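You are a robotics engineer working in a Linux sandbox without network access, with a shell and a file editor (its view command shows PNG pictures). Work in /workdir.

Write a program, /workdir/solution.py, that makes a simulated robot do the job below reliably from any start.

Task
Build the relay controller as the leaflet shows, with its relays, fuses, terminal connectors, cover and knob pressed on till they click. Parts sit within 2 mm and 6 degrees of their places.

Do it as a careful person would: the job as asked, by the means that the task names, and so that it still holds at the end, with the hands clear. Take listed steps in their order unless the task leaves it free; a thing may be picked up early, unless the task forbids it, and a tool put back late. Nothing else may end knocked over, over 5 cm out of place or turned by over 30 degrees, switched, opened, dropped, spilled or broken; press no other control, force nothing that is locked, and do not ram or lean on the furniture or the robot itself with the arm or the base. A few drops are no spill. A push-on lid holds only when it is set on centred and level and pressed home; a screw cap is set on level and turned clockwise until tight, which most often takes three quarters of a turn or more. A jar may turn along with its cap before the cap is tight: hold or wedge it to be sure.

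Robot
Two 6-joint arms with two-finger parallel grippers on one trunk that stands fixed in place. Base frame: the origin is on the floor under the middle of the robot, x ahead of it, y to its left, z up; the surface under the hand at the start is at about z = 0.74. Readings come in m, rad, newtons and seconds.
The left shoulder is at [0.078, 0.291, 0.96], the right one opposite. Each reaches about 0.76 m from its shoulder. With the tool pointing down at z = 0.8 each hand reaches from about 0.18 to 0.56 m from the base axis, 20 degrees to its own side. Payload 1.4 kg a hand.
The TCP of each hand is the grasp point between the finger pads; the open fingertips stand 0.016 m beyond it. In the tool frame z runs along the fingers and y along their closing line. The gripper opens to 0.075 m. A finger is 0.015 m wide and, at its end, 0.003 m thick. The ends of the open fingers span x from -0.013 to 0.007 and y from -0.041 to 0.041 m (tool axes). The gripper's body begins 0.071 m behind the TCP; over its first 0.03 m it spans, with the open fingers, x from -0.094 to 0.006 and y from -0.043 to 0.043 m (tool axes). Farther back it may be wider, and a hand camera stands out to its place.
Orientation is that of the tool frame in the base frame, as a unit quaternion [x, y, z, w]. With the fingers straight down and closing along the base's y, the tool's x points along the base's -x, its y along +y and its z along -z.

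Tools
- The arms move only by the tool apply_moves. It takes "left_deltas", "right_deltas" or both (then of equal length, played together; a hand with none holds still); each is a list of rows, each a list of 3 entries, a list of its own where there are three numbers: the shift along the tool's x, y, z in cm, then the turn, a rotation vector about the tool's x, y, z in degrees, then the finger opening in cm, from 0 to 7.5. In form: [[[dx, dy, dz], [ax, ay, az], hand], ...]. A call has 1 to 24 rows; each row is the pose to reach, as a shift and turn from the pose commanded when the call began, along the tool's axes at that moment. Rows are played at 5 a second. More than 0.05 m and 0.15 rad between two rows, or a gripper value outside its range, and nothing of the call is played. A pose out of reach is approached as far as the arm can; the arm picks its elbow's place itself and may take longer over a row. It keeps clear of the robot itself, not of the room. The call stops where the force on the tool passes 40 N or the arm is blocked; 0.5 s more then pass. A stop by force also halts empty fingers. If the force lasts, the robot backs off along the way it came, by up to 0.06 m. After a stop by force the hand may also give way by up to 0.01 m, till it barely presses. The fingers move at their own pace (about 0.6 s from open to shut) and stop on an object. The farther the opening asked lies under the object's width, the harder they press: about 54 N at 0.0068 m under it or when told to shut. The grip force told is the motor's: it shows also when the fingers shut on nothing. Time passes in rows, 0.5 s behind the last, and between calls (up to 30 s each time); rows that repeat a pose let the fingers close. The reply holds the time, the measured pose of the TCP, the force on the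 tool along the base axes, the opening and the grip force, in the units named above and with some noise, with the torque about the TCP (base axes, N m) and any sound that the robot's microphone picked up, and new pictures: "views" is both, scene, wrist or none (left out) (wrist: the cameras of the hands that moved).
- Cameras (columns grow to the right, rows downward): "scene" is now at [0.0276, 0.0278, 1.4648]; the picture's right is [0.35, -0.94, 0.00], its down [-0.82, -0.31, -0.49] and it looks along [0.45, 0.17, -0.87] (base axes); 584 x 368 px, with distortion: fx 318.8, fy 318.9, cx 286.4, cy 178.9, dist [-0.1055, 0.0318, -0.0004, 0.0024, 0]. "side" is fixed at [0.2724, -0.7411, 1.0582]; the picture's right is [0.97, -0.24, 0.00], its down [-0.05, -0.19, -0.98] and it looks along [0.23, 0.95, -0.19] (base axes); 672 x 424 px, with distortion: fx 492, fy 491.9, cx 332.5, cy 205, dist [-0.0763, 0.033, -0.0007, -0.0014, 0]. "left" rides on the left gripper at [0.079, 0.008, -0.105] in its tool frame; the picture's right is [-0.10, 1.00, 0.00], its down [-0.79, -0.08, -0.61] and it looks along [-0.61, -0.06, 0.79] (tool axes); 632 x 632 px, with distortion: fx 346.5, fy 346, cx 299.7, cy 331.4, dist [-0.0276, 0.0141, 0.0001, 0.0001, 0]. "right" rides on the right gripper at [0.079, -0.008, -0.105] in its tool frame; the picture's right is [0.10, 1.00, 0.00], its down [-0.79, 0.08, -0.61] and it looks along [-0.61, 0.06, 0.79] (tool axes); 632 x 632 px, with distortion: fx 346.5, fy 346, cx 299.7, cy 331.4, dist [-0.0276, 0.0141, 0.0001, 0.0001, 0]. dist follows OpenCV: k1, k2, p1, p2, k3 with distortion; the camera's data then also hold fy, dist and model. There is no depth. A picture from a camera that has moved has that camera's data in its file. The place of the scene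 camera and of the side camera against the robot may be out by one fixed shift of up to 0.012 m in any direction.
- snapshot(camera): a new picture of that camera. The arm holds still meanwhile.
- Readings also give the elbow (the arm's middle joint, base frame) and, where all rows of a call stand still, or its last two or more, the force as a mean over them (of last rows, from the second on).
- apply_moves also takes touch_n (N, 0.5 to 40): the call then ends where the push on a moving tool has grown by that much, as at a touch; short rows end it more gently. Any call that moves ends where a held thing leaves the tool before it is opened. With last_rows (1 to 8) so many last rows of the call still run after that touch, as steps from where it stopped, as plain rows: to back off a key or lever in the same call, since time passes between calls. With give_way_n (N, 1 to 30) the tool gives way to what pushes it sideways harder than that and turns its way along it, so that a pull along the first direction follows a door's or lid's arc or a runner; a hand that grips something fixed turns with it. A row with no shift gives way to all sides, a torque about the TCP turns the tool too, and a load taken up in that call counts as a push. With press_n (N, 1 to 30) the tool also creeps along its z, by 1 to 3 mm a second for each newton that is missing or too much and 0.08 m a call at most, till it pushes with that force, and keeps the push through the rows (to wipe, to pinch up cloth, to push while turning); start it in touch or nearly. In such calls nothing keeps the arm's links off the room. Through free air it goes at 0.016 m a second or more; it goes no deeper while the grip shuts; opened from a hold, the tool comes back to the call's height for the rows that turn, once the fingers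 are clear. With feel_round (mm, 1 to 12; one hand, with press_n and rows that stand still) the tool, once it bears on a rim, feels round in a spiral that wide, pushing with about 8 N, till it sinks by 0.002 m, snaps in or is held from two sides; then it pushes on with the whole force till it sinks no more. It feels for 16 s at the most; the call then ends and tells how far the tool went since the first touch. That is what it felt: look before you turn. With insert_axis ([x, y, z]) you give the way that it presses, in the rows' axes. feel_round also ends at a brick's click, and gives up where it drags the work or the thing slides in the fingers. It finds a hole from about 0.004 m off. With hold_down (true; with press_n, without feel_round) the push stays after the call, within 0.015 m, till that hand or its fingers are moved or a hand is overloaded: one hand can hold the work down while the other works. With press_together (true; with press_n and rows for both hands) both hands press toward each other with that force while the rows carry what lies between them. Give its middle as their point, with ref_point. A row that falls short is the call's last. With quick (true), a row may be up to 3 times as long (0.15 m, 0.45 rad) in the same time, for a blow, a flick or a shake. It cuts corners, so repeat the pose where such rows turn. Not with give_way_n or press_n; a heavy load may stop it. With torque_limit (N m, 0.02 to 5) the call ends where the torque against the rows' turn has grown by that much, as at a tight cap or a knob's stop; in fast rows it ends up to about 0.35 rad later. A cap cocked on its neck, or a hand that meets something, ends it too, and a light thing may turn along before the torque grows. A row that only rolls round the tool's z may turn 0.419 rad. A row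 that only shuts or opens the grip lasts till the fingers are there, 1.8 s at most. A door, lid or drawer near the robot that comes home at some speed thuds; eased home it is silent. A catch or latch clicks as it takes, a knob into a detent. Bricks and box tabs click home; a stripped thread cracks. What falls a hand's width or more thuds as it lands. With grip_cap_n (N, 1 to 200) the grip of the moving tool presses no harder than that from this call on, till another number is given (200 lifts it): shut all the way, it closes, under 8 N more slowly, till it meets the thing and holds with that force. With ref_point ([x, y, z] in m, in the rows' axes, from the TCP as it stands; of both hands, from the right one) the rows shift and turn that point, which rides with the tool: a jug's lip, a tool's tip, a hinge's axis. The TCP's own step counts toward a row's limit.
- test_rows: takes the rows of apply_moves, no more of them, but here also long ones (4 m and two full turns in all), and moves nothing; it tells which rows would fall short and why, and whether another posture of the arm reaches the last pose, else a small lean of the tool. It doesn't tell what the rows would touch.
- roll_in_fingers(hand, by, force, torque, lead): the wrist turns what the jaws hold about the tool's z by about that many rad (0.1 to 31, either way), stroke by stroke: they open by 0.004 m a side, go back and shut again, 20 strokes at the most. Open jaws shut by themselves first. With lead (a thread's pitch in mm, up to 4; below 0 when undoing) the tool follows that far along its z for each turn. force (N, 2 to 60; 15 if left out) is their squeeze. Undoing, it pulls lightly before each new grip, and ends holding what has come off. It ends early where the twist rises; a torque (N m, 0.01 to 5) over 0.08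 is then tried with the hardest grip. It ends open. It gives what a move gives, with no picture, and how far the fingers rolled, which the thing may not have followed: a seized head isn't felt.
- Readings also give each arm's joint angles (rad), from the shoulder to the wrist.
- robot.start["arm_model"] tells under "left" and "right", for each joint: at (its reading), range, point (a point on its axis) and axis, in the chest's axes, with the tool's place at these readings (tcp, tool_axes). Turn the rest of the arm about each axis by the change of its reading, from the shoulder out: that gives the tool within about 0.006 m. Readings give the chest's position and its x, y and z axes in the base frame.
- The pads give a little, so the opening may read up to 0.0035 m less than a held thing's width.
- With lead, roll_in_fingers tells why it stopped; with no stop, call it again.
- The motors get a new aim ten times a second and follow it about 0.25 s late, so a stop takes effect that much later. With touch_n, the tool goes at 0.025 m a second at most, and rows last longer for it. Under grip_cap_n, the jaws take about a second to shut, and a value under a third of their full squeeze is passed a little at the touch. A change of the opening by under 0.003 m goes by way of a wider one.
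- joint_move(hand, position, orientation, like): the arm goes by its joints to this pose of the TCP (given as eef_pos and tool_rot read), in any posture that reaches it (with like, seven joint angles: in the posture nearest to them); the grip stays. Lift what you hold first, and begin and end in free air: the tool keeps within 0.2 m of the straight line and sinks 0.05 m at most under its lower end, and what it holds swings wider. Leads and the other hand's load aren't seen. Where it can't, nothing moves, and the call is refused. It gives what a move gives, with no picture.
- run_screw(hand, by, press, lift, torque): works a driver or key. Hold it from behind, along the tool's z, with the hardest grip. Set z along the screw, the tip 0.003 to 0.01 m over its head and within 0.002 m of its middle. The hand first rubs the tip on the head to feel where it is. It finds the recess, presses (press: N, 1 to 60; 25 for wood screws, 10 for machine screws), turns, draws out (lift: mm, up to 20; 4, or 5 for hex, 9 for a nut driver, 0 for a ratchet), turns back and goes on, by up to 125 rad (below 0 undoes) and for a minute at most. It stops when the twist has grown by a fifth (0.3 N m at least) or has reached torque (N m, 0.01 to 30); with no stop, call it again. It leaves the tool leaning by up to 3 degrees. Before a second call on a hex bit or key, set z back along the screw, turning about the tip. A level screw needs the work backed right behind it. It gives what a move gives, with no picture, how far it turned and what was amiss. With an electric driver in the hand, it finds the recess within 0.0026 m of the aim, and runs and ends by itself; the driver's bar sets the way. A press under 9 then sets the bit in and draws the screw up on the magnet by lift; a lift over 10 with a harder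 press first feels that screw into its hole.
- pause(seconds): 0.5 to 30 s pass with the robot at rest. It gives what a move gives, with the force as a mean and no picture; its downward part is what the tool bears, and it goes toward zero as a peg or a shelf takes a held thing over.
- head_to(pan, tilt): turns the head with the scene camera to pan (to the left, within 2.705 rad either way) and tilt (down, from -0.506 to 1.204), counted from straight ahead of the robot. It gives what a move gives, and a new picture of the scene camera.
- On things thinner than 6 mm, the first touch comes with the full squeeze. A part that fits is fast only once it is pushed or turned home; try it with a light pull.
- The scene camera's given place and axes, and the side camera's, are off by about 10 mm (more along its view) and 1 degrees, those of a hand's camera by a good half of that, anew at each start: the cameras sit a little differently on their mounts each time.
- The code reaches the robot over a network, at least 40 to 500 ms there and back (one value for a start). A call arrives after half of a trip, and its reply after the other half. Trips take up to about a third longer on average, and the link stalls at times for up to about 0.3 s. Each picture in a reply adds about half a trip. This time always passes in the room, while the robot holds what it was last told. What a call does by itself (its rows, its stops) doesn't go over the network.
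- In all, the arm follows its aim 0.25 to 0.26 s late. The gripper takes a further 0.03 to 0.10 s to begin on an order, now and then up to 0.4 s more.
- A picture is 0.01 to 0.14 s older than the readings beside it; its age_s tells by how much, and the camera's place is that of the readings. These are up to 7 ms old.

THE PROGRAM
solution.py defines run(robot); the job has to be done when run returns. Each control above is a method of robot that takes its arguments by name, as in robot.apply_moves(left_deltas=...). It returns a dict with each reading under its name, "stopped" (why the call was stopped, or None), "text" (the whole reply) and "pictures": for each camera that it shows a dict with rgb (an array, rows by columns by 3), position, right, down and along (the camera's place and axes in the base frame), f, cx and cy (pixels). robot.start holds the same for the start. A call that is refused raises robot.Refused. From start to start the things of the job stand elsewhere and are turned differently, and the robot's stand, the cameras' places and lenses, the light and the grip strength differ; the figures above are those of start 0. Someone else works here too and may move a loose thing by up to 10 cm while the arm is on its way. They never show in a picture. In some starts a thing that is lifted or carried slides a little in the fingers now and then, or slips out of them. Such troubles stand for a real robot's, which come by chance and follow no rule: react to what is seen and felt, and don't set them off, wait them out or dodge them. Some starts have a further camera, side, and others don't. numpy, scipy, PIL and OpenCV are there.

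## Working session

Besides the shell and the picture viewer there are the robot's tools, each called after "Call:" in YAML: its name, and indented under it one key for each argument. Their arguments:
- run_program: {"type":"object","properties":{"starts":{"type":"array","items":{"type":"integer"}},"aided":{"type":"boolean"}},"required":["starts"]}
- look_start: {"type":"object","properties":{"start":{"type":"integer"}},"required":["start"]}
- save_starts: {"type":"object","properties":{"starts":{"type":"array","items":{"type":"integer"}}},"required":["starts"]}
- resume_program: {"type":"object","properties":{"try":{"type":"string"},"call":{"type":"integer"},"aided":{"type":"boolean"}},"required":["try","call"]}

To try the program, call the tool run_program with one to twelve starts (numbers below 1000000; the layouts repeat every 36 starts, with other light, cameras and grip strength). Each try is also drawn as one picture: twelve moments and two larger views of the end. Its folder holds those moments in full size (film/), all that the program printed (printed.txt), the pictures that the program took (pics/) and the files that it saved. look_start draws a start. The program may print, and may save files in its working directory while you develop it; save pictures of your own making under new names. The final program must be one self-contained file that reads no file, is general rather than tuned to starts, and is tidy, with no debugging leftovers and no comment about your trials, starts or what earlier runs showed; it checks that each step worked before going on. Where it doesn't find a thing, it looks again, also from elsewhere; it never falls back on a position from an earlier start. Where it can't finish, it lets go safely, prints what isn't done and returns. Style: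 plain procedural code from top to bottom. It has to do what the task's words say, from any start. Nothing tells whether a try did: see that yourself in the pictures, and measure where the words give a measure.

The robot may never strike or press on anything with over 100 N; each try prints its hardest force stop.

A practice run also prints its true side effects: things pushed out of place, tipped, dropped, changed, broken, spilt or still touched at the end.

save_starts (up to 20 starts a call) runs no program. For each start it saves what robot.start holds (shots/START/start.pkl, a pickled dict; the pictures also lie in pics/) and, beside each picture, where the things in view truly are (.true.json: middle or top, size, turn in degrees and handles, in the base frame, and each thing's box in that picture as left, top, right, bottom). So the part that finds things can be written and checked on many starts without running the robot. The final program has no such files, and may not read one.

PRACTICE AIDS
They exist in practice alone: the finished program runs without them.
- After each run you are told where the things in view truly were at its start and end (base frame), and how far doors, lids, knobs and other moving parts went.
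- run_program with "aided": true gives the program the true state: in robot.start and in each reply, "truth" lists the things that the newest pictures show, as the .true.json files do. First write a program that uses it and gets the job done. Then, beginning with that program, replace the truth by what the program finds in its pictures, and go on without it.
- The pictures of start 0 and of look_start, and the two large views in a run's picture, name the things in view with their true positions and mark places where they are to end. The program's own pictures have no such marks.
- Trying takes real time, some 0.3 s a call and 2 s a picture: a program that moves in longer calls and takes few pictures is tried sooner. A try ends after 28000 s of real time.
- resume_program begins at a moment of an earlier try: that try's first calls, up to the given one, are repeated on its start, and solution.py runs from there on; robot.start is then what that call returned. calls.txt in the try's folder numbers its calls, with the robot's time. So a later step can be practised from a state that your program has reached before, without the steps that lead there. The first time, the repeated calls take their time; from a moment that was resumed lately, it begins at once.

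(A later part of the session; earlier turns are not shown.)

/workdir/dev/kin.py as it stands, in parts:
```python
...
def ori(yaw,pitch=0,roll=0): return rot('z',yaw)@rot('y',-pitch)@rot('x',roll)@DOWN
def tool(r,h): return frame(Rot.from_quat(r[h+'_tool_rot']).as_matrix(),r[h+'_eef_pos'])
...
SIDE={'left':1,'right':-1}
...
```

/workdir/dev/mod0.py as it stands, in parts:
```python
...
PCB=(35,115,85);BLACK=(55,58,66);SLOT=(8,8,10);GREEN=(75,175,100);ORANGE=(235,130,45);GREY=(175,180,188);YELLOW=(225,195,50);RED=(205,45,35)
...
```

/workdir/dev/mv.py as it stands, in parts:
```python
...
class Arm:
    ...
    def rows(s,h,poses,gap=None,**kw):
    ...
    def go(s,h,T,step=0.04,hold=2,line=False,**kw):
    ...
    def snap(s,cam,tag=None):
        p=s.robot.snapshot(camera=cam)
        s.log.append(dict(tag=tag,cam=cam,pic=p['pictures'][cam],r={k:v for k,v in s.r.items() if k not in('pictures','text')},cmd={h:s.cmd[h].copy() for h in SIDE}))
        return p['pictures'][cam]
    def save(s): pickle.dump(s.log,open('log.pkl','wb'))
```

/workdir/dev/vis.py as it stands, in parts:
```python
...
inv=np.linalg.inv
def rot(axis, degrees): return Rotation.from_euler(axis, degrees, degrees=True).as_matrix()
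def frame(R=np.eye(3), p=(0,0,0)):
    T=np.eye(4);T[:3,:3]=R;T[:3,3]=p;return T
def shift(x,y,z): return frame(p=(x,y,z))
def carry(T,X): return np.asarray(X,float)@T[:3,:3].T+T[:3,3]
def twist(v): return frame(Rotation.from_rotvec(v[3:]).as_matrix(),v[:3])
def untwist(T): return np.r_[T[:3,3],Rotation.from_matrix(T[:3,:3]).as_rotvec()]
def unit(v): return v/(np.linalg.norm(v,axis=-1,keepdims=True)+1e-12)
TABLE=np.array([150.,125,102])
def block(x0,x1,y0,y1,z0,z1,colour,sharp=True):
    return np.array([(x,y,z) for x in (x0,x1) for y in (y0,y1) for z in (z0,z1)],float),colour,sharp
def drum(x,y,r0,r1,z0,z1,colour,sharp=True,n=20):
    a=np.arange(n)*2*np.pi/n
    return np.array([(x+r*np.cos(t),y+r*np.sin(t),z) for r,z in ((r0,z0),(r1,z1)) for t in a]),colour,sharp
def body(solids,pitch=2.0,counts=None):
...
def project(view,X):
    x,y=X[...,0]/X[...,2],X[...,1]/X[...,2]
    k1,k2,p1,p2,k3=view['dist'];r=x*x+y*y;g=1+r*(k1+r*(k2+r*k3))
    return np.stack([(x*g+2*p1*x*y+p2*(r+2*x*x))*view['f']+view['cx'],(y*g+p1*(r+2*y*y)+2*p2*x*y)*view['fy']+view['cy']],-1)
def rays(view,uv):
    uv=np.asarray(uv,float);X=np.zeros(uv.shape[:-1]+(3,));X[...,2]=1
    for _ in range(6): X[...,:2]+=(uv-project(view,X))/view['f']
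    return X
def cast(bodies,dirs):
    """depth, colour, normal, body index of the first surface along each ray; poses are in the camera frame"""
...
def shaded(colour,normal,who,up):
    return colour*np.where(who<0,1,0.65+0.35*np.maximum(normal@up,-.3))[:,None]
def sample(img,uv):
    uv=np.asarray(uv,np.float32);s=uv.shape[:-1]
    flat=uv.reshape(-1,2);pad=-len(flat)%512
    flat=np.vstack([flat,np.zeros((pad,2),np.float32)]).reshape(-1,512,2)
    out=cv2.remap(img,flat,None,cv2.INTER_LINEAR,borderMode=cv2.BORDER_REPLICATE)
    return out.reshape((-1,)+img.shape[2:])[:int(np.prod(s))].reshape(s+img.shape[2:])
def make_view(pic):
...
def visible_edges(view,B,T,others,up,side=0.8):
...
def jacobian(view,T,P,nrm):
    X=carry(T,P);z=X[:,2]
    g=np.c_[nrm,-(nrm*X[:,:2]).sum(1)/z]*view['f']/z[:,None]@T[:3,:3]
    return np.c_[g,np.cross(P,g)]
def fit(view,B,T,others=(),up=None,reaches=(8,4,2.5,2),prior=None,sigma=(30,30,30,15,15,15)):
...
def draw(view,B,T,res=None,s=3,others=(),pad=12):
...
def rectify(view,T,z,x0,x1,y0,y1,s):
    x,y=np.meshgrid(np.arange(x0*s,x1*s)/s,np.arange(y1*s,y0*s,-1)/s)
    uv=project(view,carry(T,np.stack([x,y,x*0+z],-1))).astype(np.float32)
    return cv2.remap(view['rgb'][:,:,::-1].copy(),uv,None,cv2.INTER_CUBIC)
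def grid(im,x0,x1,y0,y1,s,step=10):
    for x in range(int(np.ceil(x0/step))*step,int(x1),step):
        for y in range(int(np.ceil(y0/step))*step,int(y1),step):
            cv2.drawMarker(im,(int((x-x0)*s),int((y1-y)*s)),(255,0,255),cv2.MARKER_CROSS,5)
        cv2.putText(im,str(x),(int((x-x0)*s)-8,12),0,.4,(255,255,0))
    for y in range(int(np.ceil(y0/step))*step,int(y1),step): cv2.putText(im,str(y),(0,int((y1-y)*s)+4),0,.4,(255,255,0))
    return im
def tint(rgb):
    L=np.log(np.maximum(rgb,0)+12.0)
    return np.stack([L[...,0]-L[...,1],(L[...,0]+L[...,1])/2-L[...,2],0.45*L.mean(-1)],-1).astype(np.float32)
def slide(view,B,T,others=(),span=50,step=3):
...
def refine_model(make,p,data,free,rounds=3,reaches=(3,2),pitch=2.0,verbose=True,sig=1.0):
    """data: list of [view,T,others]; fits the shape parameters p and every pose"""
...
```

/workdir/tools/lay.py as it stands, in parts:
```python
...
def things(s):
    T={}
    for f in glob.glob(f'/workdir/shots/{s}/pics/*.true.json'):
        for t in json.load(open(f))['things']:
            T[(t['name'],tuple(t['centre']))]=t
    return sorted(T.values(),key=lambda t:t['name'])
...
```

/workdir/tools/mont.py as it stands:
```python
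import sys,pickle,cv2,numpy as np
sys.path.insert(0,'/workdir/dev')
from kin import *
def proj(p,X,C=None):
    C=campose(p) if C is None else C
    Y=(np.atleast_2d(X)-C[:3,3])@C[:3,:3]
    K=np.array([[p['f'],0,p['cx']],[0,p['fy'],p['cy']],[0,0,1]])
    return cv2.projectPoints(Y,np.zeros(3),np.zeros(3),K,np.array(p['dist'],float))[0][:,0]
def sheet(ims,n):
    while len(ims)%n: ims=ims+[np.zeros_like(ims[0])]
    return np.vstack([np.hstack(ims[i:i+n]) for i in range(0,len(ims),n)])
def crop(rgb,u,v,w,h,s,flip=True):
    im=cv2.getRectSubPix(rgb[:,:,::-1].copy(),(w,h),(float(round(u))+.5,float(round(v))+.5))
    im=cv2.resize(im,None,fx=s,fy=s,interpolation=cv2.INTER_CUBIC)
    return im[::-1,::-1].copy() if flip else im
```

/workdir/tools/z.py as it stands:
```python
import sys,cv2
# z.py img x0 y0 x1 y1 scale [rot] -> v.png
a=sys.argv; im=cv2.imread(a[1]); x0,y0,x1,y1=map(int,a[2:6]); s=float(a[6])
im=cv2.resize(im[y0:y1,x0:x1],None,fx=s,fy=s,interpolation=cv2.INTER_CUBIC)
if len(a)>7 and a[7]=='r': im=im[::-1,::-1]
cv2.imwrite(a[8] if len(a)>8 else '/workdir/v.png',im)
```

```bash
cd /workdir
cat > solution.py <<'E'
import sys; sys.path.insert(0,'/workdir/dev')
from mv import *
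def run(robot):
    A=Arm(robot)
    for h,s in SIDE.items():
        T=frame(ori(0,0),[0.42,0.35*s,0.93]);A.go(h,T)
        for g in(7.5,5,3,1.4,0,7.5):
            A.rows(h,[T]*6,gap=g);A.snap(h,('finger',g))
    if abs(robot.start['left_eef_pos'][0]-0.2915)<0.001:
        A.go('right',frame(ori(80,45),[0.40,-0.10,0.92]))
        for yaw,p in((0,0),(90,0),(-90,0),(45,0),(-45,0),(0,45),(0,-20)):
            A.go('left',frame(ori(yaw,p),[0.40,0.13,0.84]),hold=3);A.snap('right',('look',yaw,p));A.snap('side',('look',yaw,p))
    A.save()
E
```

```text
(no output)
```

Call:
run_program:
  starts: [0,24]

```text
start 0: the program ran to its end; ended at 74 s after 49 calls; force stops 0; side effects: none; picture: runs/008_start0/film.png
truly, at the start (base frame, m): grey controller housing middle [0.635, 0.064, 0.751], turned -89.0 degrees; green controller board middle [0.426, 0.338, 0.768], turned -98.0 degrees; blue plug-in relay middle [0.549, 0.192, 0.756], turned 84.0 degrees; blue plug-in relay middle [0.466, -0.038, 0.756], turned -150.0 degrees; blue plug-in relay middle [0.403, 0.007, 0.756], turned -129.0 degrees; blue plug-in relay middle [0.301, -0.06, 0.756], turned 55.0 degrees; yellow blade fuse middle [0.35, -0.044, 0.744], turned 165.0 degrees; red blade fuse middle [0.51, 0.061, 0.744], turned 147.0 degrees; green terminal connector middle [0.345, 0.139, 0.752], turned -16.0 degrees; green terminal connector middle [0.407, -0.041, 0.752], turned 36.0 degrees; green terminal connector middle [0.472, 0.156, 0.752], turned 38.0 degrees; orange terminal connector middle [0.611, -0.083, 0.752], turned -130.0 degrees; grey terminal connector middle [0.349, 0.037, 0.752], turned -105.0 degrees; grey controller cover middle [0.725, 0.279, 0.758],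 turned 169.0 degrees; black knob middle [0.594, 0.215, 0.748], turned 177.0 degrees; white parts tray middle [0.48, -0.2, 0.746], turned -90.0 degrees
truly, at the end (base frame, m): grey controller housing middle [0.635, 0.064, 0.751], turned -89.0 degrees; green controller board middle [0.426, 0.338, 0.768], turned -98.0 degrees; blue plug-in relay middle [0.549, 0.192, 0.756], turned 84.0 degrees; blue plug-in relay middle [0.466, -0.038, 0.756], turned -150.0 degrees; blue plug-in relay middle [0.403, 0.007, 0.756], turned -129.0 degrees; blue plug-in relay middle [0.301, -0.06, 0.756], turned 55.0 degrees; yellow blade fuse middle [0.35, -0.044, 0.744], turned 165.0 degrees; red blade fuse middle [0.51, 0.061, 0.744], turned 147.0 degrees; green terminal connector middle [0.345, 0.139, 0.752], turned -16.0 degrees; green terminal connector middle [0.407, -0.041, 0.752], turned 36.0 degrees; green terminal connector middle [0.472, 0.156, 0.752], turned 38.0 degrees; orange terminal connector middle [0.611, -0.083, 0.752], turned -130.0 degrees; grey terminal connector middle [0.349, 0.037, 0.752], turned -105.0 degrees; grey controller cover middle [0.725, 0.279, 0.758], turned 169.0 degrees; black knob middle [0.594, 0.215, 0.748], turned 177.0 degrees; white parts tray middle [0.48, -0.2, 0.746], turned -90.0 degrees

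start 24: the program ran to its end; ended at 34 s after 26 calls; force stops 0; side effects: none; picture: runs/008_start24/film.png
truly, at the start (base frame, m): grey controller housing middle [0.318, 0.168, 0.751], turned 3.0 degrees; green controller board middle [0.322, 0.513, 0.768], turned -93.0 degrees; blue plug-in relay middle [0.36, 0.064, 0.756], turned -28.0 degrees; blue plug-in relay middle [0.418, 0.075, 0.756], turned -72.0 degrees; blue plug-in relay middle [0.251, -0.013, 0.756], turned 126.0 degrees; blue plug-in relay middle [0.609, -0.032, 0.756], turned 130.0 degrees; yellow blade fuse middle [0.541, -0.26, 0.744], turned 22.0 degrees; red blade fuse middle [0.48, 0.041, 0.744], turned -96.0 degrees; green terminal connector middle [0.5, 0.103, 0.752], turned -106.0 degrees; green terminal connector middle [0.22, -0.269, 0.752], turned -159.0 degrees; green terminal connector middle [0.409, -0.294, 0.752], turned 49.0 degrees; orange terminal connector middle [0.532, -0.098, 0.752], turned 151.0 degrees; grey terminal connector middle [0.335, -0.323, 0.752], turned -79.0 degrees; grey controller cover middle [0.546, 0.308, 0.758], turned 99.0 degrees; black knob middle [0.371, 0.004, 0.748], turned -88.0 degrees; white parts tray middle [0.38, -0.15, 0.746], turned -90.0 degrees
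truly, at the end (base frame, m): grey controller housing middle [0.318, 0.168, 0.751], turned 3.0 degrees; green controller board middle [0.322, 0.513, 0.768], turned -93.0 degrees; blue plug-in relay middle [0.36, 0.064, 0.756], turned -28.0 degrees; blue plug-in relay middle [0.418, 0.075, 0.756], turned -72.0 degrees; blue plug-in relay middle [0.251, -0.013, 0.756], turned 126.0 degrees; blue plug-in relay middle [0.609, -0.032, 0.756], turned 130.0 degrees; yellow blade fuse middle [0.541, -0.26, 0.744], turned 22.0 degrees; red blade fuse middle [0.48, 0.041, 0.744], turned -96.0 degrees; green terminal connector middle [0.5, 0.103, 0.752], turned -106.0 degrees; green terminal connector middle [0.22, -0.269, 0.752], turned -159.0 degrees; green terminal connector middle [0.409, -0.294, 0.752], turned 49.0 degrees; orange terminal connector middle [0.532, -0.098, 0.752], turned 151.0 degrees; grey terminal connector middle [0.335, -0.323, 0.752], turned -79.0 degrees; grey controller cover middle [0.546, 0.308, 0.758], turned 99.0 degrees; black knob middle [0.371, 0.004, 0.748], turned -88.0 degrees; white parts tray middle [0.38, -0.15, 0.746], turned -90.0 degrees
```

```bash
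cd /workdir; python3 - <<'E'
import sys; sys.path.insert(0,'/workdir/tools')
from mont import *
L=pickle.load(open('runs/008_start0/log.pkl','rb'))
ims=[e['pic']['rgb'][:400,70:530,::-1][::-1,::-1].copy() for e in L if e['tag'][0]=='look' and e['cam']=='right']
ims=[ (255*(i/255.)**0.6).astype(np.uint8) for i in ims[:4]]
cv2.imwrite('v.png',sheet(ims,4))
ims=[(255*(e['pic']['rgb'][240:520,100:500,::-1]/255.)**0.6).astype(np.uint8) for e in L if e['tag'][0]=='finger' and e['cam']=='left']
print([(e['tag'][1],e['r']['left_finger_gap'],e['r']['left_grasp_force']) for e in L[:6]])
cv2.imwrite('v2.png',sheet([ims[i] for i in (0,2,3,4)],4))
E
```

```text
[(7.5, 0.0748, 0.1), (5, 0.0502, 0.1), (3, 0.0302, 0.0), (1.4, 0.014, 0.0), (0, 0.0, 41.4), (7.5, 0.0751, 0.1)]
```

View /workdir/v.png

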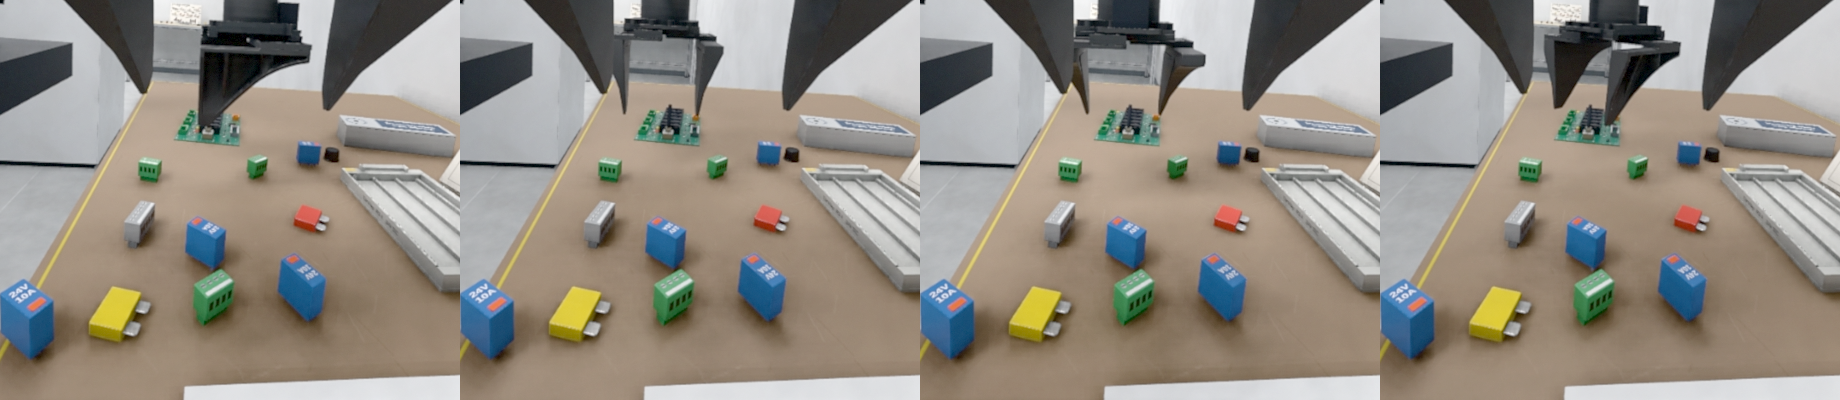

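View /workdir/v2.png

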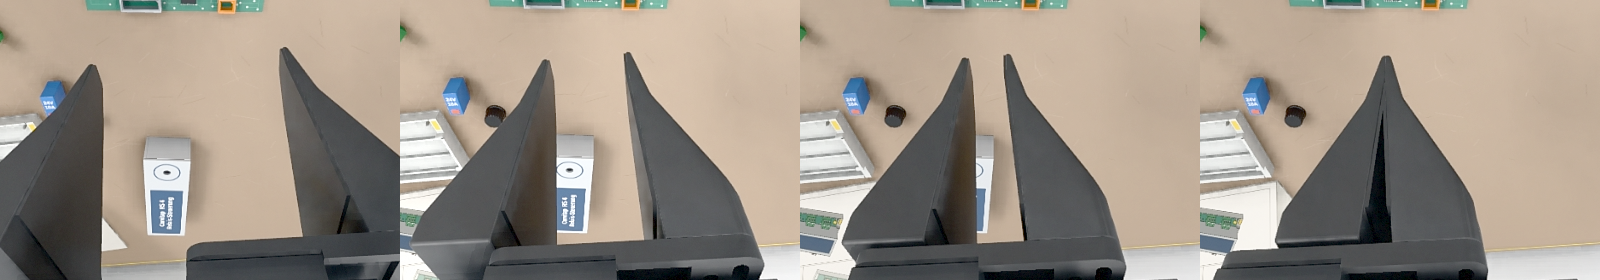

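```bash
cd /workdir; python3 - <<'E'
import sys,pickle; sys.path[:0]=['/workdir/tools','/workdir/dev']
from vis import *
import kin
L=[e for e in pickle.load(open('runs/008_start0/log.pkl','rb')) if e['tag'][0]=='look']
def mm(T): T=T.copy();T[:3,3]*=1000;return T
ims=[]
def g(im): return (255*(im/255.)**0.5).astype(np.uint8)
XZ=frame(np.array([[1,0,0],[0,0,1],[0,-1,0.]]))   # plane x, -z ; normal y
YZ=frame(np.array([[0,0,-1],[1,0,0],[0,-1,0.]]))
for i,P,z,rg in((0,XZ,-37,(-120,30,-30,110)),(2,YZ,0,(-75,75,-30,110)),(4,YZ,0,(-75,75,-30,110))):
    e=L[i];v=make_view(e['pic']);T=inv(v['read'])@mm(kin.tool(e['r'],'left'))@P
    ims.append(grid(g(rectify(v,T,z,*rg,4)),*rg,4))
cv2.imwrite('v.png',np.hstack(ims))
ims=[]
for i,P,z,rg in((1,XZ,0,(-130,170,-30,270)),(3,YZ,0,(-100,100,-30,270))):
    e=L[i];v=make_view(e['pic']);T=inv(v['read'])@mm(kin.tool(e['r'],'left'))@P
    ims.append(grid(g(rectify(v,T,z,*rg,2)),*rg,2,20))
cv2.imwrite('v2.png',np.hstack(ims))
E
```

```text
(no output)
```

View /workdir/v.png

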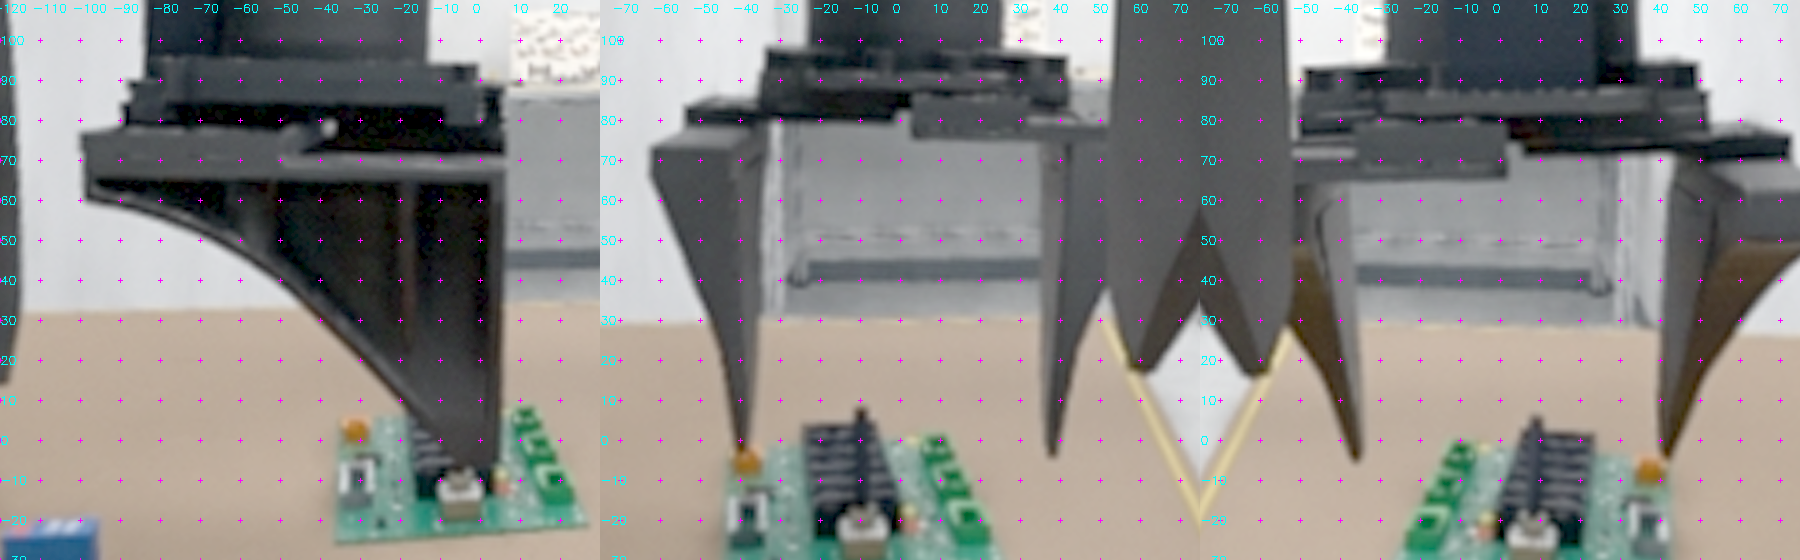

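View /workdir/v2.png

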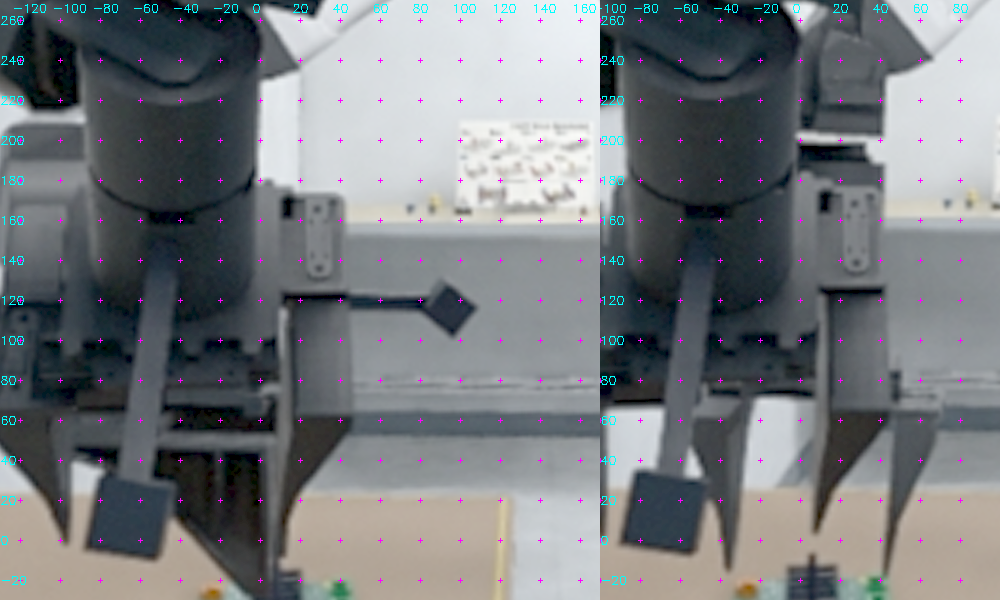

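```bash
cd /workdir; cat >> dev/mod0.py <<'E'
DARK=(38,38,40)
fp=dict(tz=11,xf0=3.5,xf1=5,xb0=-2,xb1=-4,xb2=-17,xb3=-33,xb4=-60,yo0=1.6,yo1=2.8,yo2=7.5,yo3=17,yo4=24,yi0=.3,yi2=.3,yi3=1,yi4=2,xf2=5.3,xf3=5.6,xf4=6,z1=3,z2=22,z3=40,z4=58)
def fingers(p,gap):
    Z=[p['tz']]+[p['tz']-p[f'z{i}'] for i in(1,2,3,4)]
    yi=[p['yi0'],0,p['yi2'],p['yi3'],p['yi4']]
    S=[]
    for s in(-1,1):
        ring=[[(p[f'xf{i}'],s*(gap/2+yi[i]),Z[i]),(p[f'xf{i}'],s*(gap/2+p[f'yo{i}']),Z[i]),(p[f'xb{i}'],s*(gap/2+yi[i]),Z[i])] for i in range(5)]
        S+=[(np.array(ring[i]+ring[i+1],float),DARK,i<3) for i in range(4)]
    return S
E
cat > tools/f1.py <<'E'
import sys,pickle; sys.path[:0]=['/workdir/tools','/workdir/dev']
from mod0 import *
import kin
from mont import sheet
np.set_printoptions(precision=2,suppress=True,linewidth=170)
def mm(T): T=T.copy();T[:3,3]*=1000;return T
data=[]
def add(pic,r,h):
    v=make_view(pic);X=inv(v['read'])@mm(kin.tool(r,h));data.append(dict(v=v,T0=X,T=X,gap=r[h+'_finger_gap']*1000,h=h))
for run in('008_start0','008_start24'):
    for e in pickle.load(open(f'/workdir/runs/{run}/log.pkl','rb')):
        if e['tag'][0]=='finger': add(e['pic'],e['r'],e['cam'])
for s in range(36):
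    st=pickle.load(open(f'/workdir/shots/{s}/start.pkl','rb'))
    for h in('left','right'): add(st['pictures'][h],st,h)
p=dict(fp);free=list(fp);SG=(8,8,10,1,1,1)
for d in data:
    B=body(fingers(p,d['gap']),1.0);best=None
    for dz in(0,-8,8):
        T=shift(0,0,dz)@d['T0'];T1=slide(d['v'],B,T,span=42);T=T.copy();T[:3,3]=T1[:3,3]
        r=fit(d['v'],B,T,reaches=(12,8,5,3),prior=d['T0'],sigma=SG)
        if best is None or r['found']>best['found']: best=r
    d['T']=best['T']
for it in range(8):
    H=np.eye(len(free))/4;g=np.array([fp[k]-p[k] for k in free])/4;cache={}
    for d in data:
        gap=round(d['gap'],1)
        if gap not in cache:
            B=body(fingers(p,gap),1.0);dP=[]
            for k in free:
                q=dict(p);q[k]+=0.01;dP.append((body(fingers(q,gap),1.0,B['counts'])['P']-B['P'])/0.01)
            cache[gap]=B,dP
        B,dP=cache[gap]
        r=fit(d['v'],B,d['T'],reaches=(5,3),prior=d['T0'],sigma=SG);d['T']=r['T'];d['res']=r
        J=jacobian(d['v'],d['T'],B['P'][r['idx']],r['nrm']);info=np.diag(1/np.r_[SG[:3],np.radians(SG[3:])]**2)
        K=np.stack([(J[:,:3]*x[r['idx']]).sum(1) for x in dP],1);w=r['w']
        Hi=inv((J.T*w)@J+info);JK=(J.T*w)@K
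        H+=(K.T*w)@K-JK.T@Hi@JK;g+=(K.T*w)@r['r']-JK.T@Hi@((J.T*w)@r['r']-info@untwist(inv(d['T0'])@d['T']))
    for k,x in zip(free,np.linalg.solve(H,g)): p[k]+=x
print(', '.join(f'{k}={p[k]:.2f}' for k in free))
E=np.array([np.r_[inv(d['T'])[:3,3]-inv(d['T0'])[:3,3],untwist(inv(d['T'])@d['T0'])[3:]*57.3,d['res']['found'],d['res']['rms'],d['gap']] for d in data])
print(E[:12]);print(np.median(E[24:],0),E[24:].std(0),np.sort(E[24:,6])[:10])
pickle.dump(p,open('/workdir/ffit.pkl','wb'))
cv2.imwrite('/workdir/v.png',np.hstack([draw(data[i]['v'],body(fingers(p,data[i]['gap']),1.0),data[i]['T'],None,3)[:400] for i in(0,3)]))
E
time python3 tools/f1.py
```

```text
tz=18.27, xf0=4.96, xf1=7.15, xb0=-1.84, xb1=-3.92, xb2=-17.78, xb3=-32.60, xb4=-60.00, yo0=2.10, yo1=2.83, yo2=6.12, yo3=8.90, yo4=24.00, yi0=1.50, yi2=0.05, yi3=1.16, yi4=2.00, xf2=6.11, xf3=7.11, xf4=6.00, z1=3.43, z2=19.02, z3=34.75, z4=58.00
[[-4.44  5.56 -6.34  0.22 -1.06 -0.07  0.36  0.35 74.8 ]
 [-1.17  5.31 -4.49  0.25 -0.8  -0.12  0.41  0.3  50.2 ]
 [ 2.75  7.37  1.88  0.59 -0.76  0.64  0.99  0.18 30.2 ]
 [ 1.81  5.13  1.86 -0.13 -0.38  0.19  0.96  0.21 14.  ]
 [ 8.71  7.27 -2.89  0.33 -0.46  0.08  0.74  0.31  0.  ]
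 [-4.2   5.53 -7.43  0.34 -0.73 -0.17  0.34  0.32 75.1 ]
 [ 6.4   2.69 -3.79  0.32 -0.25 -0.3   1.    0.17 74.9 ]
 [ 7.28  2.21 -3.89  0.29 -0.51 -0.4   0.99  0.16 50.1 ]
 [ 7.38  1.93 -2.95  0.09 -0.66 -0.41  0.99  0.18 30.  ]
 [ 7.06  1.15 -1.09 -0.2  -0.95 -0.65  0.97  0.23 13.9 ]
 [ 7.12  1.31  2.31  0.54 -0.2  -1.48  0.65  0.28  0.1 ]
 [ 6.14  2.61 -3.6   0.36 -0.17 -0.37  1.    0.17 74.8 ]]
[-0.89 -0.76 -2.87 -0.1  -0.13 -0.11  0.98  0.19 75.  ] [6.18 3.5  9.1  0.39 0.54 0.4  0.27 0.07 0.16] [0.09 0.27 0.29 0.31 0.31 0.33 0.34 0.35 0.35 0.36]
real	0m58.837s
user	0m56.104s
sys	0m3.138s
```

View /workdir/v.png

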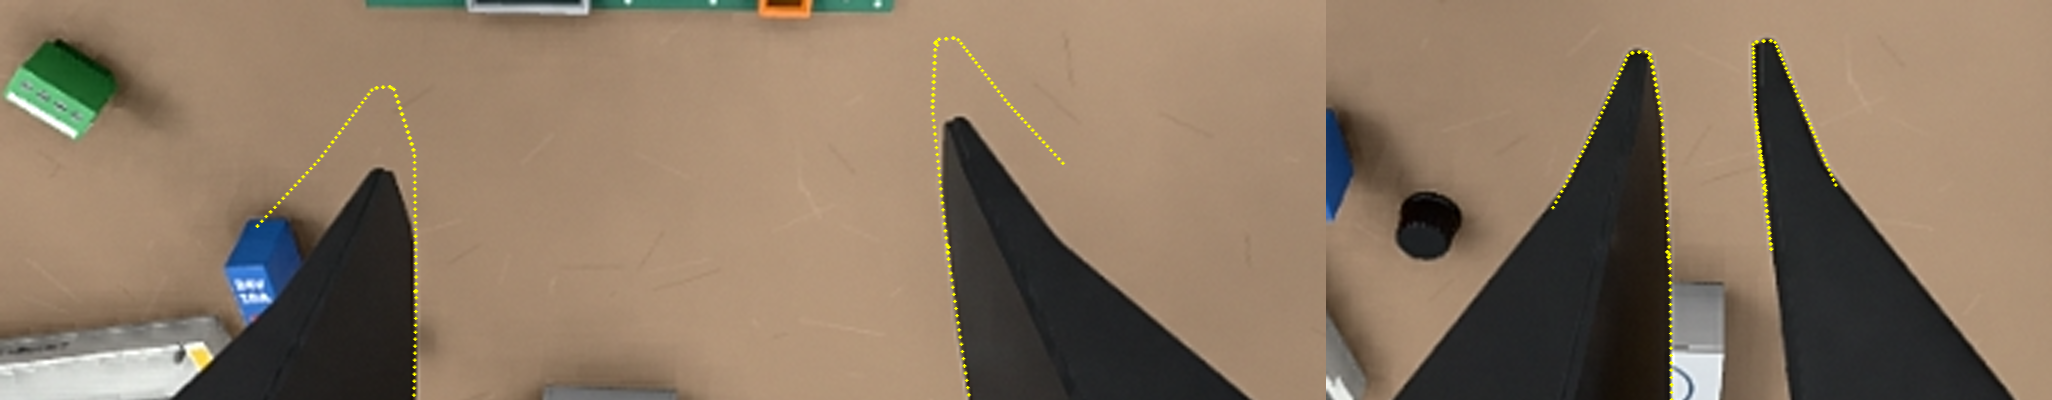

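```bash
cd /workdir; cat >> dev/vis.py <<'E'
def search(view,B,T,poses,others=(),reach=3,keep=3,points=160):
    idx,uv,nrm,step,span=visible_edges(view,B,T,others,inv(view['read'])[:3,2],side=1.5)
    if len(idx)<6: return [T]
    k=np.unique(np.linspace(0,len(idx)-1,points).astype(int));idx,nrm,step=idx[k],nrm[k],step[k]
    img=cv2.GaussianBlur(view['img'],(0,0),reach/2.5)
    uv=project(view,np.einsum('kij,nj->kni',poses[:,:3,:3],B['P'][idx])+poses[:,None,:3,3])
    e=unit(step-0.6*step.mean(1,keepdims=True));want=(step*e).sum(1)
    g=((sample(img,uv+reach*nrm)-sample(img,uv-reach*nrm))*e).sum(-1)
    score=np.clip(g/np.maximum(want,20),-0.3,0.7).mean(1)
    best=[]
    for _ in range(keep):
        i=score.argmax();best.append(poses[i])
        score[np.abs(uv-uv[i]).max((1,2))<2*reach]=-9
    return best
def lattice(*axes): return np.stack(np.meshgrid(*axes,indexing='ij'),-1).reshape(-1,len(axes))
def twists(V):
    T=np.tile(np.eye(4),(len(V),1,1));T[:,:3,3]=V[:,:3]
    if V.shape[1]>3: T[:,:3,:3]=Rotation.from_rotvec(V[:,3:],degrees=True).as_matrix()
    return T
E
python3 - <<'E'
s=open('tools/f1.py').read()
a=s.index("p=dict(fp)");
s=s[:a]+'''
fp.update(tz=16,xf0=4.5,xf1=6.6,xb0=-2,xb1=-4,xb2=-18,xb3=-33,yo0=2.1,yo1=2.8,yo2=6.1,yo3=12,yi0=1.2,yi2=0.05,yi3=1.2,xf2=6.3,xf3=6.5,z1=3.4,z2=19,z3=36)
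p=dict(fp);free=[k for k in fp if k[-1]!='4'];SG=(5,5,7,.6,.6,.6)
G=twists(lattice(np.arange(-16,17,1.5),np.arange(-14,15,1.5),np.arange(-20,21,4)))
groups=[data[i:i+6] for i in range(0,24,6)]+[[d] for d in data[24:]]
for gr in groups:
    d=gr[0];B=body(fingers(p,d['gap']),1.0)
    r=max((fit(d['v'],B,T,reaches=(6,4,3),prior=d['T0'],sigma=SG) for T in search(d['v'],B,d['T0'],G@d['T0'])),key=lambda r:r['found'])
    d['T']=r['T'];d['found']=r['found']
print(np.sort([g[0]['found'] for g in groups])[:12])
groups=[g for g in groups if g[0]['found']>0.6]
info=np.diag(1/np.r_[SG[:3],np.radians(SG[3:])]**2)
for it in range(10):
    H=np.eye(len(free))/4;g=np.array([fp[k]-p[k] for k in free])/4;cache={};keep=[]
    for gr in groups:
        Js,Ks,ws,rs=[],[],[],[];T=gr[0]['T']
        for d in gr:
            gap=max(round(d['gap']),0) if len(gr)>1 else 75
            if gap not in cache:
                B=body(fingers(p,gap),1.0);dP=[]
                for k in free:
                    q=dict(p);q[k]+=0.01;dP.append((body(fingers(q,gap),1.0,B['counts'])['P']-B['P'])/0.01)
                cache[gap]=B,dP
            B,dP=cache[gap]
            r=fit(d['v'],B,T,reaches=(3,),sigma=(1e-4,)*6);d['res']=r
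            J=jacobian(d['v'],T,B['P'][r['idx']],r['nrm'])
            Js.append(J);Ks.append(np.stack([(J[:,:3]*x[r['idx']]).sum(1) for x in dP],1));ws.append(r['w']*(len(gr)>1 and 3 or 1));rs.append(r['r'])
        J,K,w,r=np.vstack(Js),np.vstack(Ks),np.concatenate(ws),np.concatenate(rs)
        Hi=inv((J.T*w)@J+info);JK=(J.T*w)@K;b=(J.T*w)@r-info@untwist(inv(gr[0]['T0'])@T)
        H+=(K.T*w)@K-JK.T@Hi@JK;g+=(K.T*w)@r-JK.T@Hi@b;keep.append((gr[0],Hi,JK,b))
    dx=np.linalg.solve(H,g)
    for k,x in zip(free,dx): p[k]+=x
    for d,Hi,JK,b in keep: d['T']=d['T']@twist(Hi@(b-JK@dx))
print(', '.join(f'{k}={p[k]:.2f}' for k in p))
E=np.array([np.r_[inv(d['T'])[:3,3]-inv(d['T0'])[:3,3],untwist(inv(d['T'])@d['T0'])[3:]*57.3,d['res']['found'],d['res']['rms']] for d in [g[0] for g in groups]])
print(E[:4]);print(np.mean(E[4:],0),E[4:].std(0),np.abs(E[4:]).max(0),np.sort(E[4:,6])[:10])
for gr in groups[:4]:
    print([ (inv(fit(d['v'],body(fingers(p,d['gap']),1.0),gr[0]['T'],reaches=(3,2),prior=d['T0'],sigma=SG)['T'])@gr[0]['T'])[:3,3].round(1).tolist() for d in gr])
pickle.dump(p,open('/workdir/ffit.pkl','wb'))
'''
open('tools/f1.py','w').write(s)
E
time python3 tools/f1.py
```

```text
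[0.62 0.66 0.73 0.78 0.79 0.81 0.81 0.82 0.83 0.83 0.84 0.84]
tz=18.76, xf0=3.41, xf1=6.02, xb0=-1.82, xb1=-4.71, xb2=-16.62, xb3=-31.68, xb4=-60.00, yo0=3.29, yo1=2.78, yo2=5.07, yo3=8.39, yo4=24.00, yi0=1.78, yi2=0.01, yi3=0.99, yi4=2.00, xf2=5.89, xf3=5.86, xf4=6.00, z1=3.93, z2=16.69, z3=33.40, z4=58.00
[[  0.43   5.58   1.53  -0.03  -0.4    0.26   0.99   0.16]
 [  5.59   3.24  -4.03   0.46  -0.35  -0.17   1.     0.16]
 [-10.1    5.23  10.45   0.3   -0.05   0.18   0.97   0.17]
 [ -2.92   4.64   0.36   0.61  -0.29  -0.43   0.99   0.14]]
[ 0.18 -0.3  -0.56 -0.05 -0.   -0.05  0.97  0.16] [5.89 3.52 7.03 0.26 0.24 0.31 0.05 0.02] [14.14  8.51 19.13  0.8   0.71  0.93  1.    0.25] [0.68 0.76 0.92 0.92 0.92 0.93 0.94 0.94 0.95 0.95]
[[-0.2, -0.0, 0.3], [0.3, 0.0, -0.5], [0.5, 0.1, -0.8], [0.0, 0.0, -0.0], [-0.1, -1.2, 0.1], [0.1, 0.0, -0.2]]
[[-0.1, -0.1, 0.1], [0.2, -0.0, -0.2], [-0.0, -0.0, 0.2], [-1.1, 0.0, 1.7], [-2.8, 1.3, 4.2], [-0.2, -0.0, 0.3]]
[[0.2, 0.0, -0.4], [0.0, -0.0, -0.0], [0.3, 0.1, -0.3], [0.2, 0.0, -0.3], [7.2, 2.4, -12.6], [0.1, 0.0, -0.2]]
[[0.1, -0.0, -0.1], [0.2, -0.0, -0.3], [0.3, -0.0, -0.4], [0.5, -0.0, -0.9], [1.1, 1.1, -2.0], [-0.2, -0.0, 0.4]]
real	0m21.871s
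user	0m21.481s
sys	0m0.937s
```

```bash
cd /workdir; sed -i "s/free=\[k for k in fp if k\[-1\]!='4'\]/free=[k for k in fp if k[-1]!='4' and k not in ('tz','yi0')];fp['yi0']=p['yi0']=1.0/" tools/f1.py; python3 tools/f1.py | head -7; cat >> dev/mod0.py <<'E'
BLUE=(35,85,165);STEEL=(175,175,178);WHITE=(215,215,215);LEAF=(55,150,75);AMBER=(225,120,40);ASH=(150,153,156);LEMON=(215,190,25);TAB=(215,75,35);HOLE=(25,25,25)
rp=dict(a=7,b=14.5,z0=6.5,H=32,p1=-10,p2=-3,p3=10,pa=2.4,pb=4.5,pt=.45,ta=3.5,t0=-12,t1=-7)
def relay(p):
    globals().update({'_'+k:v for k,v in p.items()})
    return [block(-_a,_a,-_b,_b,_z0,_H,BLUE),block(-_ta,_ta,_t0,_t1,_H,_H+.3,TAB)]+[block(-w,w,y-_pt,y+_pt,0,_z0,STEEL) for y,w in((_p1,_pa),(_p2,_pa),(_p3,_pb))]
up_=dict(a=4.5,b=14.5,z0=8,H=29,py=8,pw=4,pt=.4)
def fuse(p,c=LEMON):
    globals().update({'_'+k:v for k,v in p.items()})
    return [block(-_a,_a,-_b,_b,_z0,_H,c)]+[block(-_pt,_pt,s*_py-_pw,s*_py+_pw,0,_z0,STEEL) for s in(-1,1)]
kp=dict(a=11.5,b=7,z0=7.5,H=24,fi=1.8,f0=-3.5,f1=3.5,li=.8,l0=-6.3,l1=-3.5,h0=11,h1=19,hw=1.5)
def plug(p,n=4,c=LEAF):
    globals().update({'_'+k:v for k,v in p.items()});a=_a+(n-4)*2.54
    return [block(-a,a,-_b,_b,_z0,_H,c),block(-a+_fi,a-_fi,_f0,_f1,0,_z0,c),block(-a+_li,a-_li,_l0,_l1,_H,_H+.05,WHITE)]+[block(x-_hw,x+_hw,-_b-.05,-_b,_h0,_h1,HOLE) for x in (np.arange(n)-(n-1)/2)*5.08]
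np_=dict(r0=11,z1=2,r1=10,r2=9,H=16)
def knob(p):
    globals().update({'_'+k:v for k,v in p.items()})
    return [drum(0,0,_r0,_r0,0,_z1,(25,25,27)),drum(0,0,_r1,_r2,_z1,_H,(25,25,27))]
E
cat > tools/s1.py <<'E'
import sys,pickle; sys.path[:0]=['/workdir/tools','/workdir/dev']
from mod0 import *
from lay import things
from mont import sheet
RESTS=[np.eye(3),rot('y',90),rot('y',-90),rot('x',90),rot('x',-90)]
def cost(v,B,T,box):
    uv=lattice(np.arange(box[0],box[2],1.5),np.arange(box[1],box[3],1.5))
    d,c,n,who,_=cast([(B,T)],rays(v,uv));got=tint(sample(v['img'],uv));want=tint(shaded(c,n,who,inv(v['read'])[:3,2]))
    return np.minimum(((got-want)**2*[1,1,.5]).sum(1),.3).mean()
def locate(v,B,p,rests):
    C=v['read'];u=project(v,carry(inv(C),p));F=tint(v['img'])
    want=tint(B['colours'][0]*.85);tab=tint(TABLE)
    W=np.array([1,1,1 if want[2]<1.8 else .15])
    m=((((F-want)*W)**2).sum(-1)<(((F-tab)*W)**2).sum(-1))&((((F-want)*W)**2).sum(-1)<.5)
    if want[2]<1.8: m[300:]=0
    m=cv2.morphologyEx(m.astype(np.uint8),cv2.MORPH_OPEN,np.ones((3,3)))
    n,lab,st,cen=cv2.connectedComponentsWithStats(m)
    ok=[i for i in range(1,n) if 400<st[i,4]<7000]
    if not ok: return None
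    i=min(ok,key=lambda i:np.linalg.norm(cen[i]-u));x,y,w,h,_=st[i];box=(x-15,y-15,x+w+15,y+h+15)
    if np.linalg.norm(cen[i]-u)>70: return None
    hyp=[];V=B['solids'][0][0];d=C[:3,:3]@rays(v,cen[i])
    for R in rests:
        z=-(B['corners']@R.T)[:,2].min()+740;mid=R@V.mean(0)
        g=C[:3,3]+d*(z+mid[2]-C[2,3])/d[2]
        for yaw in range(0,360,10):
            Ry=rot('z',yaw);T=inv(C)@frame(Ry@R,g-Ry@mid);M=np.zeros_like(m)
            cv2.fillConvexPoly(M,cv2.convexHull(project(v,carry(T,V)).astype(np.int32)),1)
            hyp.append(((M&(lab==i)).sum()/(M|(lab==i)).sum(),T))
    hyp.sort(key=lambda h:-h[0]);out=[]
    for s,T in hyp[:14]:
        r=fit(v,B,T,reaches=(6,4,3,2),sigma=(8,8,8,4,4,4));out.append((cost(v,B,r['T'],box),r))
    return min(out,key=lambda o:o[0])[1]
ims=[]
for name,make,p,fixed in(('relay',relay,rp,'b pt'),('fuse',fuse,up_,'b pt'),('green t',plug,kp,'H'),('orange',lambda p:plug(p,2,AMBER),kp,'H'),('grey t',lambda p:plug(p,6,ASH),kp,'H'),('knob',knob,np_,'r0')):
    data=[]
    for run,s in(('006_start7',7),('005_start24',24)):
        for e in pickle.load(open(f'/workdir/runs/{run}/log.pkl','rb')):
            if name not in e['tag'][0] or 'red' in e['tag'][0]: continue
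            v=make_view(e['pic']);P=np.array(e['r']['left_eef_pos'])
            t=min([t for t in things(s) if t['name']==e['tag'][0]],key=lambda t:np.linalg.norm(t['centre']-P))
            r=locate(v,body(make(p),1.0),np.array(t['centre'])*1000,RESTS[1:] if t['tilt'] else RESTS[:1])
            if r and r['found']>.5: data.append([v,r['T'],()])
    print(name,len(data));q=refine_model(make,p,data,[k for k in p if k not in fixed.split()],rounds=5,pitch=1.0)
    B=body(make(q),1.0)
    for d in data[:4]: ims.append(cv2.resize(draw(d[0],B,d[1],fit(d[0],B,d[1],reaches=(2,)),4,pad=6),(230,230),interpolation=cv2.INTER_AREA))
cv2.imwrite('/workdir/v.png',sheet(ims,8))
E
time python3 tools/s1.py | sed 's/±[0-9.]*//g'
```

```text
[0.61 0.64 0.78 0.79 0.79 0.81 0.82 0.82 0.82 0.83 0.83 0.83]
tz=16.00, xf0=4.57, xf1=5.97, xb0=-2.00, xb1=-4.76, xb2=-16.66, xb3=-31.76, xb4=-60.00, yo0=3.32, yo1=2.78, yo2=5.07, yo3=8.34, yo4=24.00, yi0=1.00, yi2=0.00, yi3=0.99, yi4=2.00, xf2=5.84, xf3=5.84, xf4=6.00, z1=2.18, z2=14.92, z3=31.67, z4=58.00
[[  0.36   5.57   0.51  -0.03  -0.39   0.25   0.99   0.15]
 [  5.55   3.24  -5.02   0.46  -0.36  -0.17   0.99   0.15]
 [-10.14   5.24   9.45   0.3   -0.06   0.18   0.97   0.17]
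 [ -2.98   4.65  -0.65   0.61  -0.28  -0.43   0.99   0.14]]
[ 0.12 -0.3  -1.57 -0.05 -0.   -0.05  0.97  0.16] [5.89 3.51 7.03 0.26 0.24 0.31 0.05 0.02] [14.21  8.51 20.12  0.8   0.72  0.93  1.    0.25] [0.7  0.76 0.92 0.92 0.92 0.93 0.94 0.94 0.94 0.95]
relay 13
['0.91/0.20', '0.95/0.21', '0.90/0.21', '0.73/0.17', '0.95/0.23', '0.88/0.24', '0.97/0.24', '0.84/0.19', '0.90/0.22', '0.90/0.18', '1.00/0.11', '0.90/0.14', '1.00/0.25']
a=6.95, z0=5.72, H=31.68, p1=-10.04, p2=-2.88, p3=10.06, pa=2.49, pb=4.80, ta=4.00, t0=-12.08, t1=-7.07
fuse 4
['0.88/0.21', '0.99/0.15', '0.98/0.17', '0.95/0.19']
a=3.98, z0=8.28, H=29.26, py=8.03, pw=3.94
green t 8
['0.78/0.19', '0.88/0.23', '0.65/0.24', '0.95/0.16', '0.92/0.19', '0.91/0.19', '0.94/0.18', '0.87/0.21']
a=11.30, b=6.41, z0=7.40, fi=1.67, f0=-3.28, f1=3.25, li=1.23, l0=-6.25, l1=-3.38, h0=12.14, h1=17.90, hw=1.64
orange 5
['0.88/0.19', '1.00/0.13', '0.82/0.18', '0.97/0.23', '0.78/0.23']
a=11.74, b=7.00, z0=7.14, fi=1.98, f0=-4.21, f1=3.99, li=0.73, l0=-6.90, l1=-3.75, h0=11.00, h1=19.00, hw=1.50
grey t 6
['0.87/0.18', '0.88/0.11', '0.97/0.20', '0.83/0.18', '0.80/0.16', '0.91/0.18']
a=11.27, b=6.67, z0=7.87, fi=1.89, f0=-3.36, f1=3.13, li=0.74, l0=-6.65, l1=-3.46, h0=12.65, h1=18.48, hw=1.39
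knob 6
['0.73/0.22', '0.83/0.22', '0.90/0.19', '0.77/0.24', '0.94/0.19', '0.76/0.25']
z1=1.78, r1=9.66, r2=9.08, H=14.64
real	0m14.400s
user	0m14.316s
sys	0m0.284s
```

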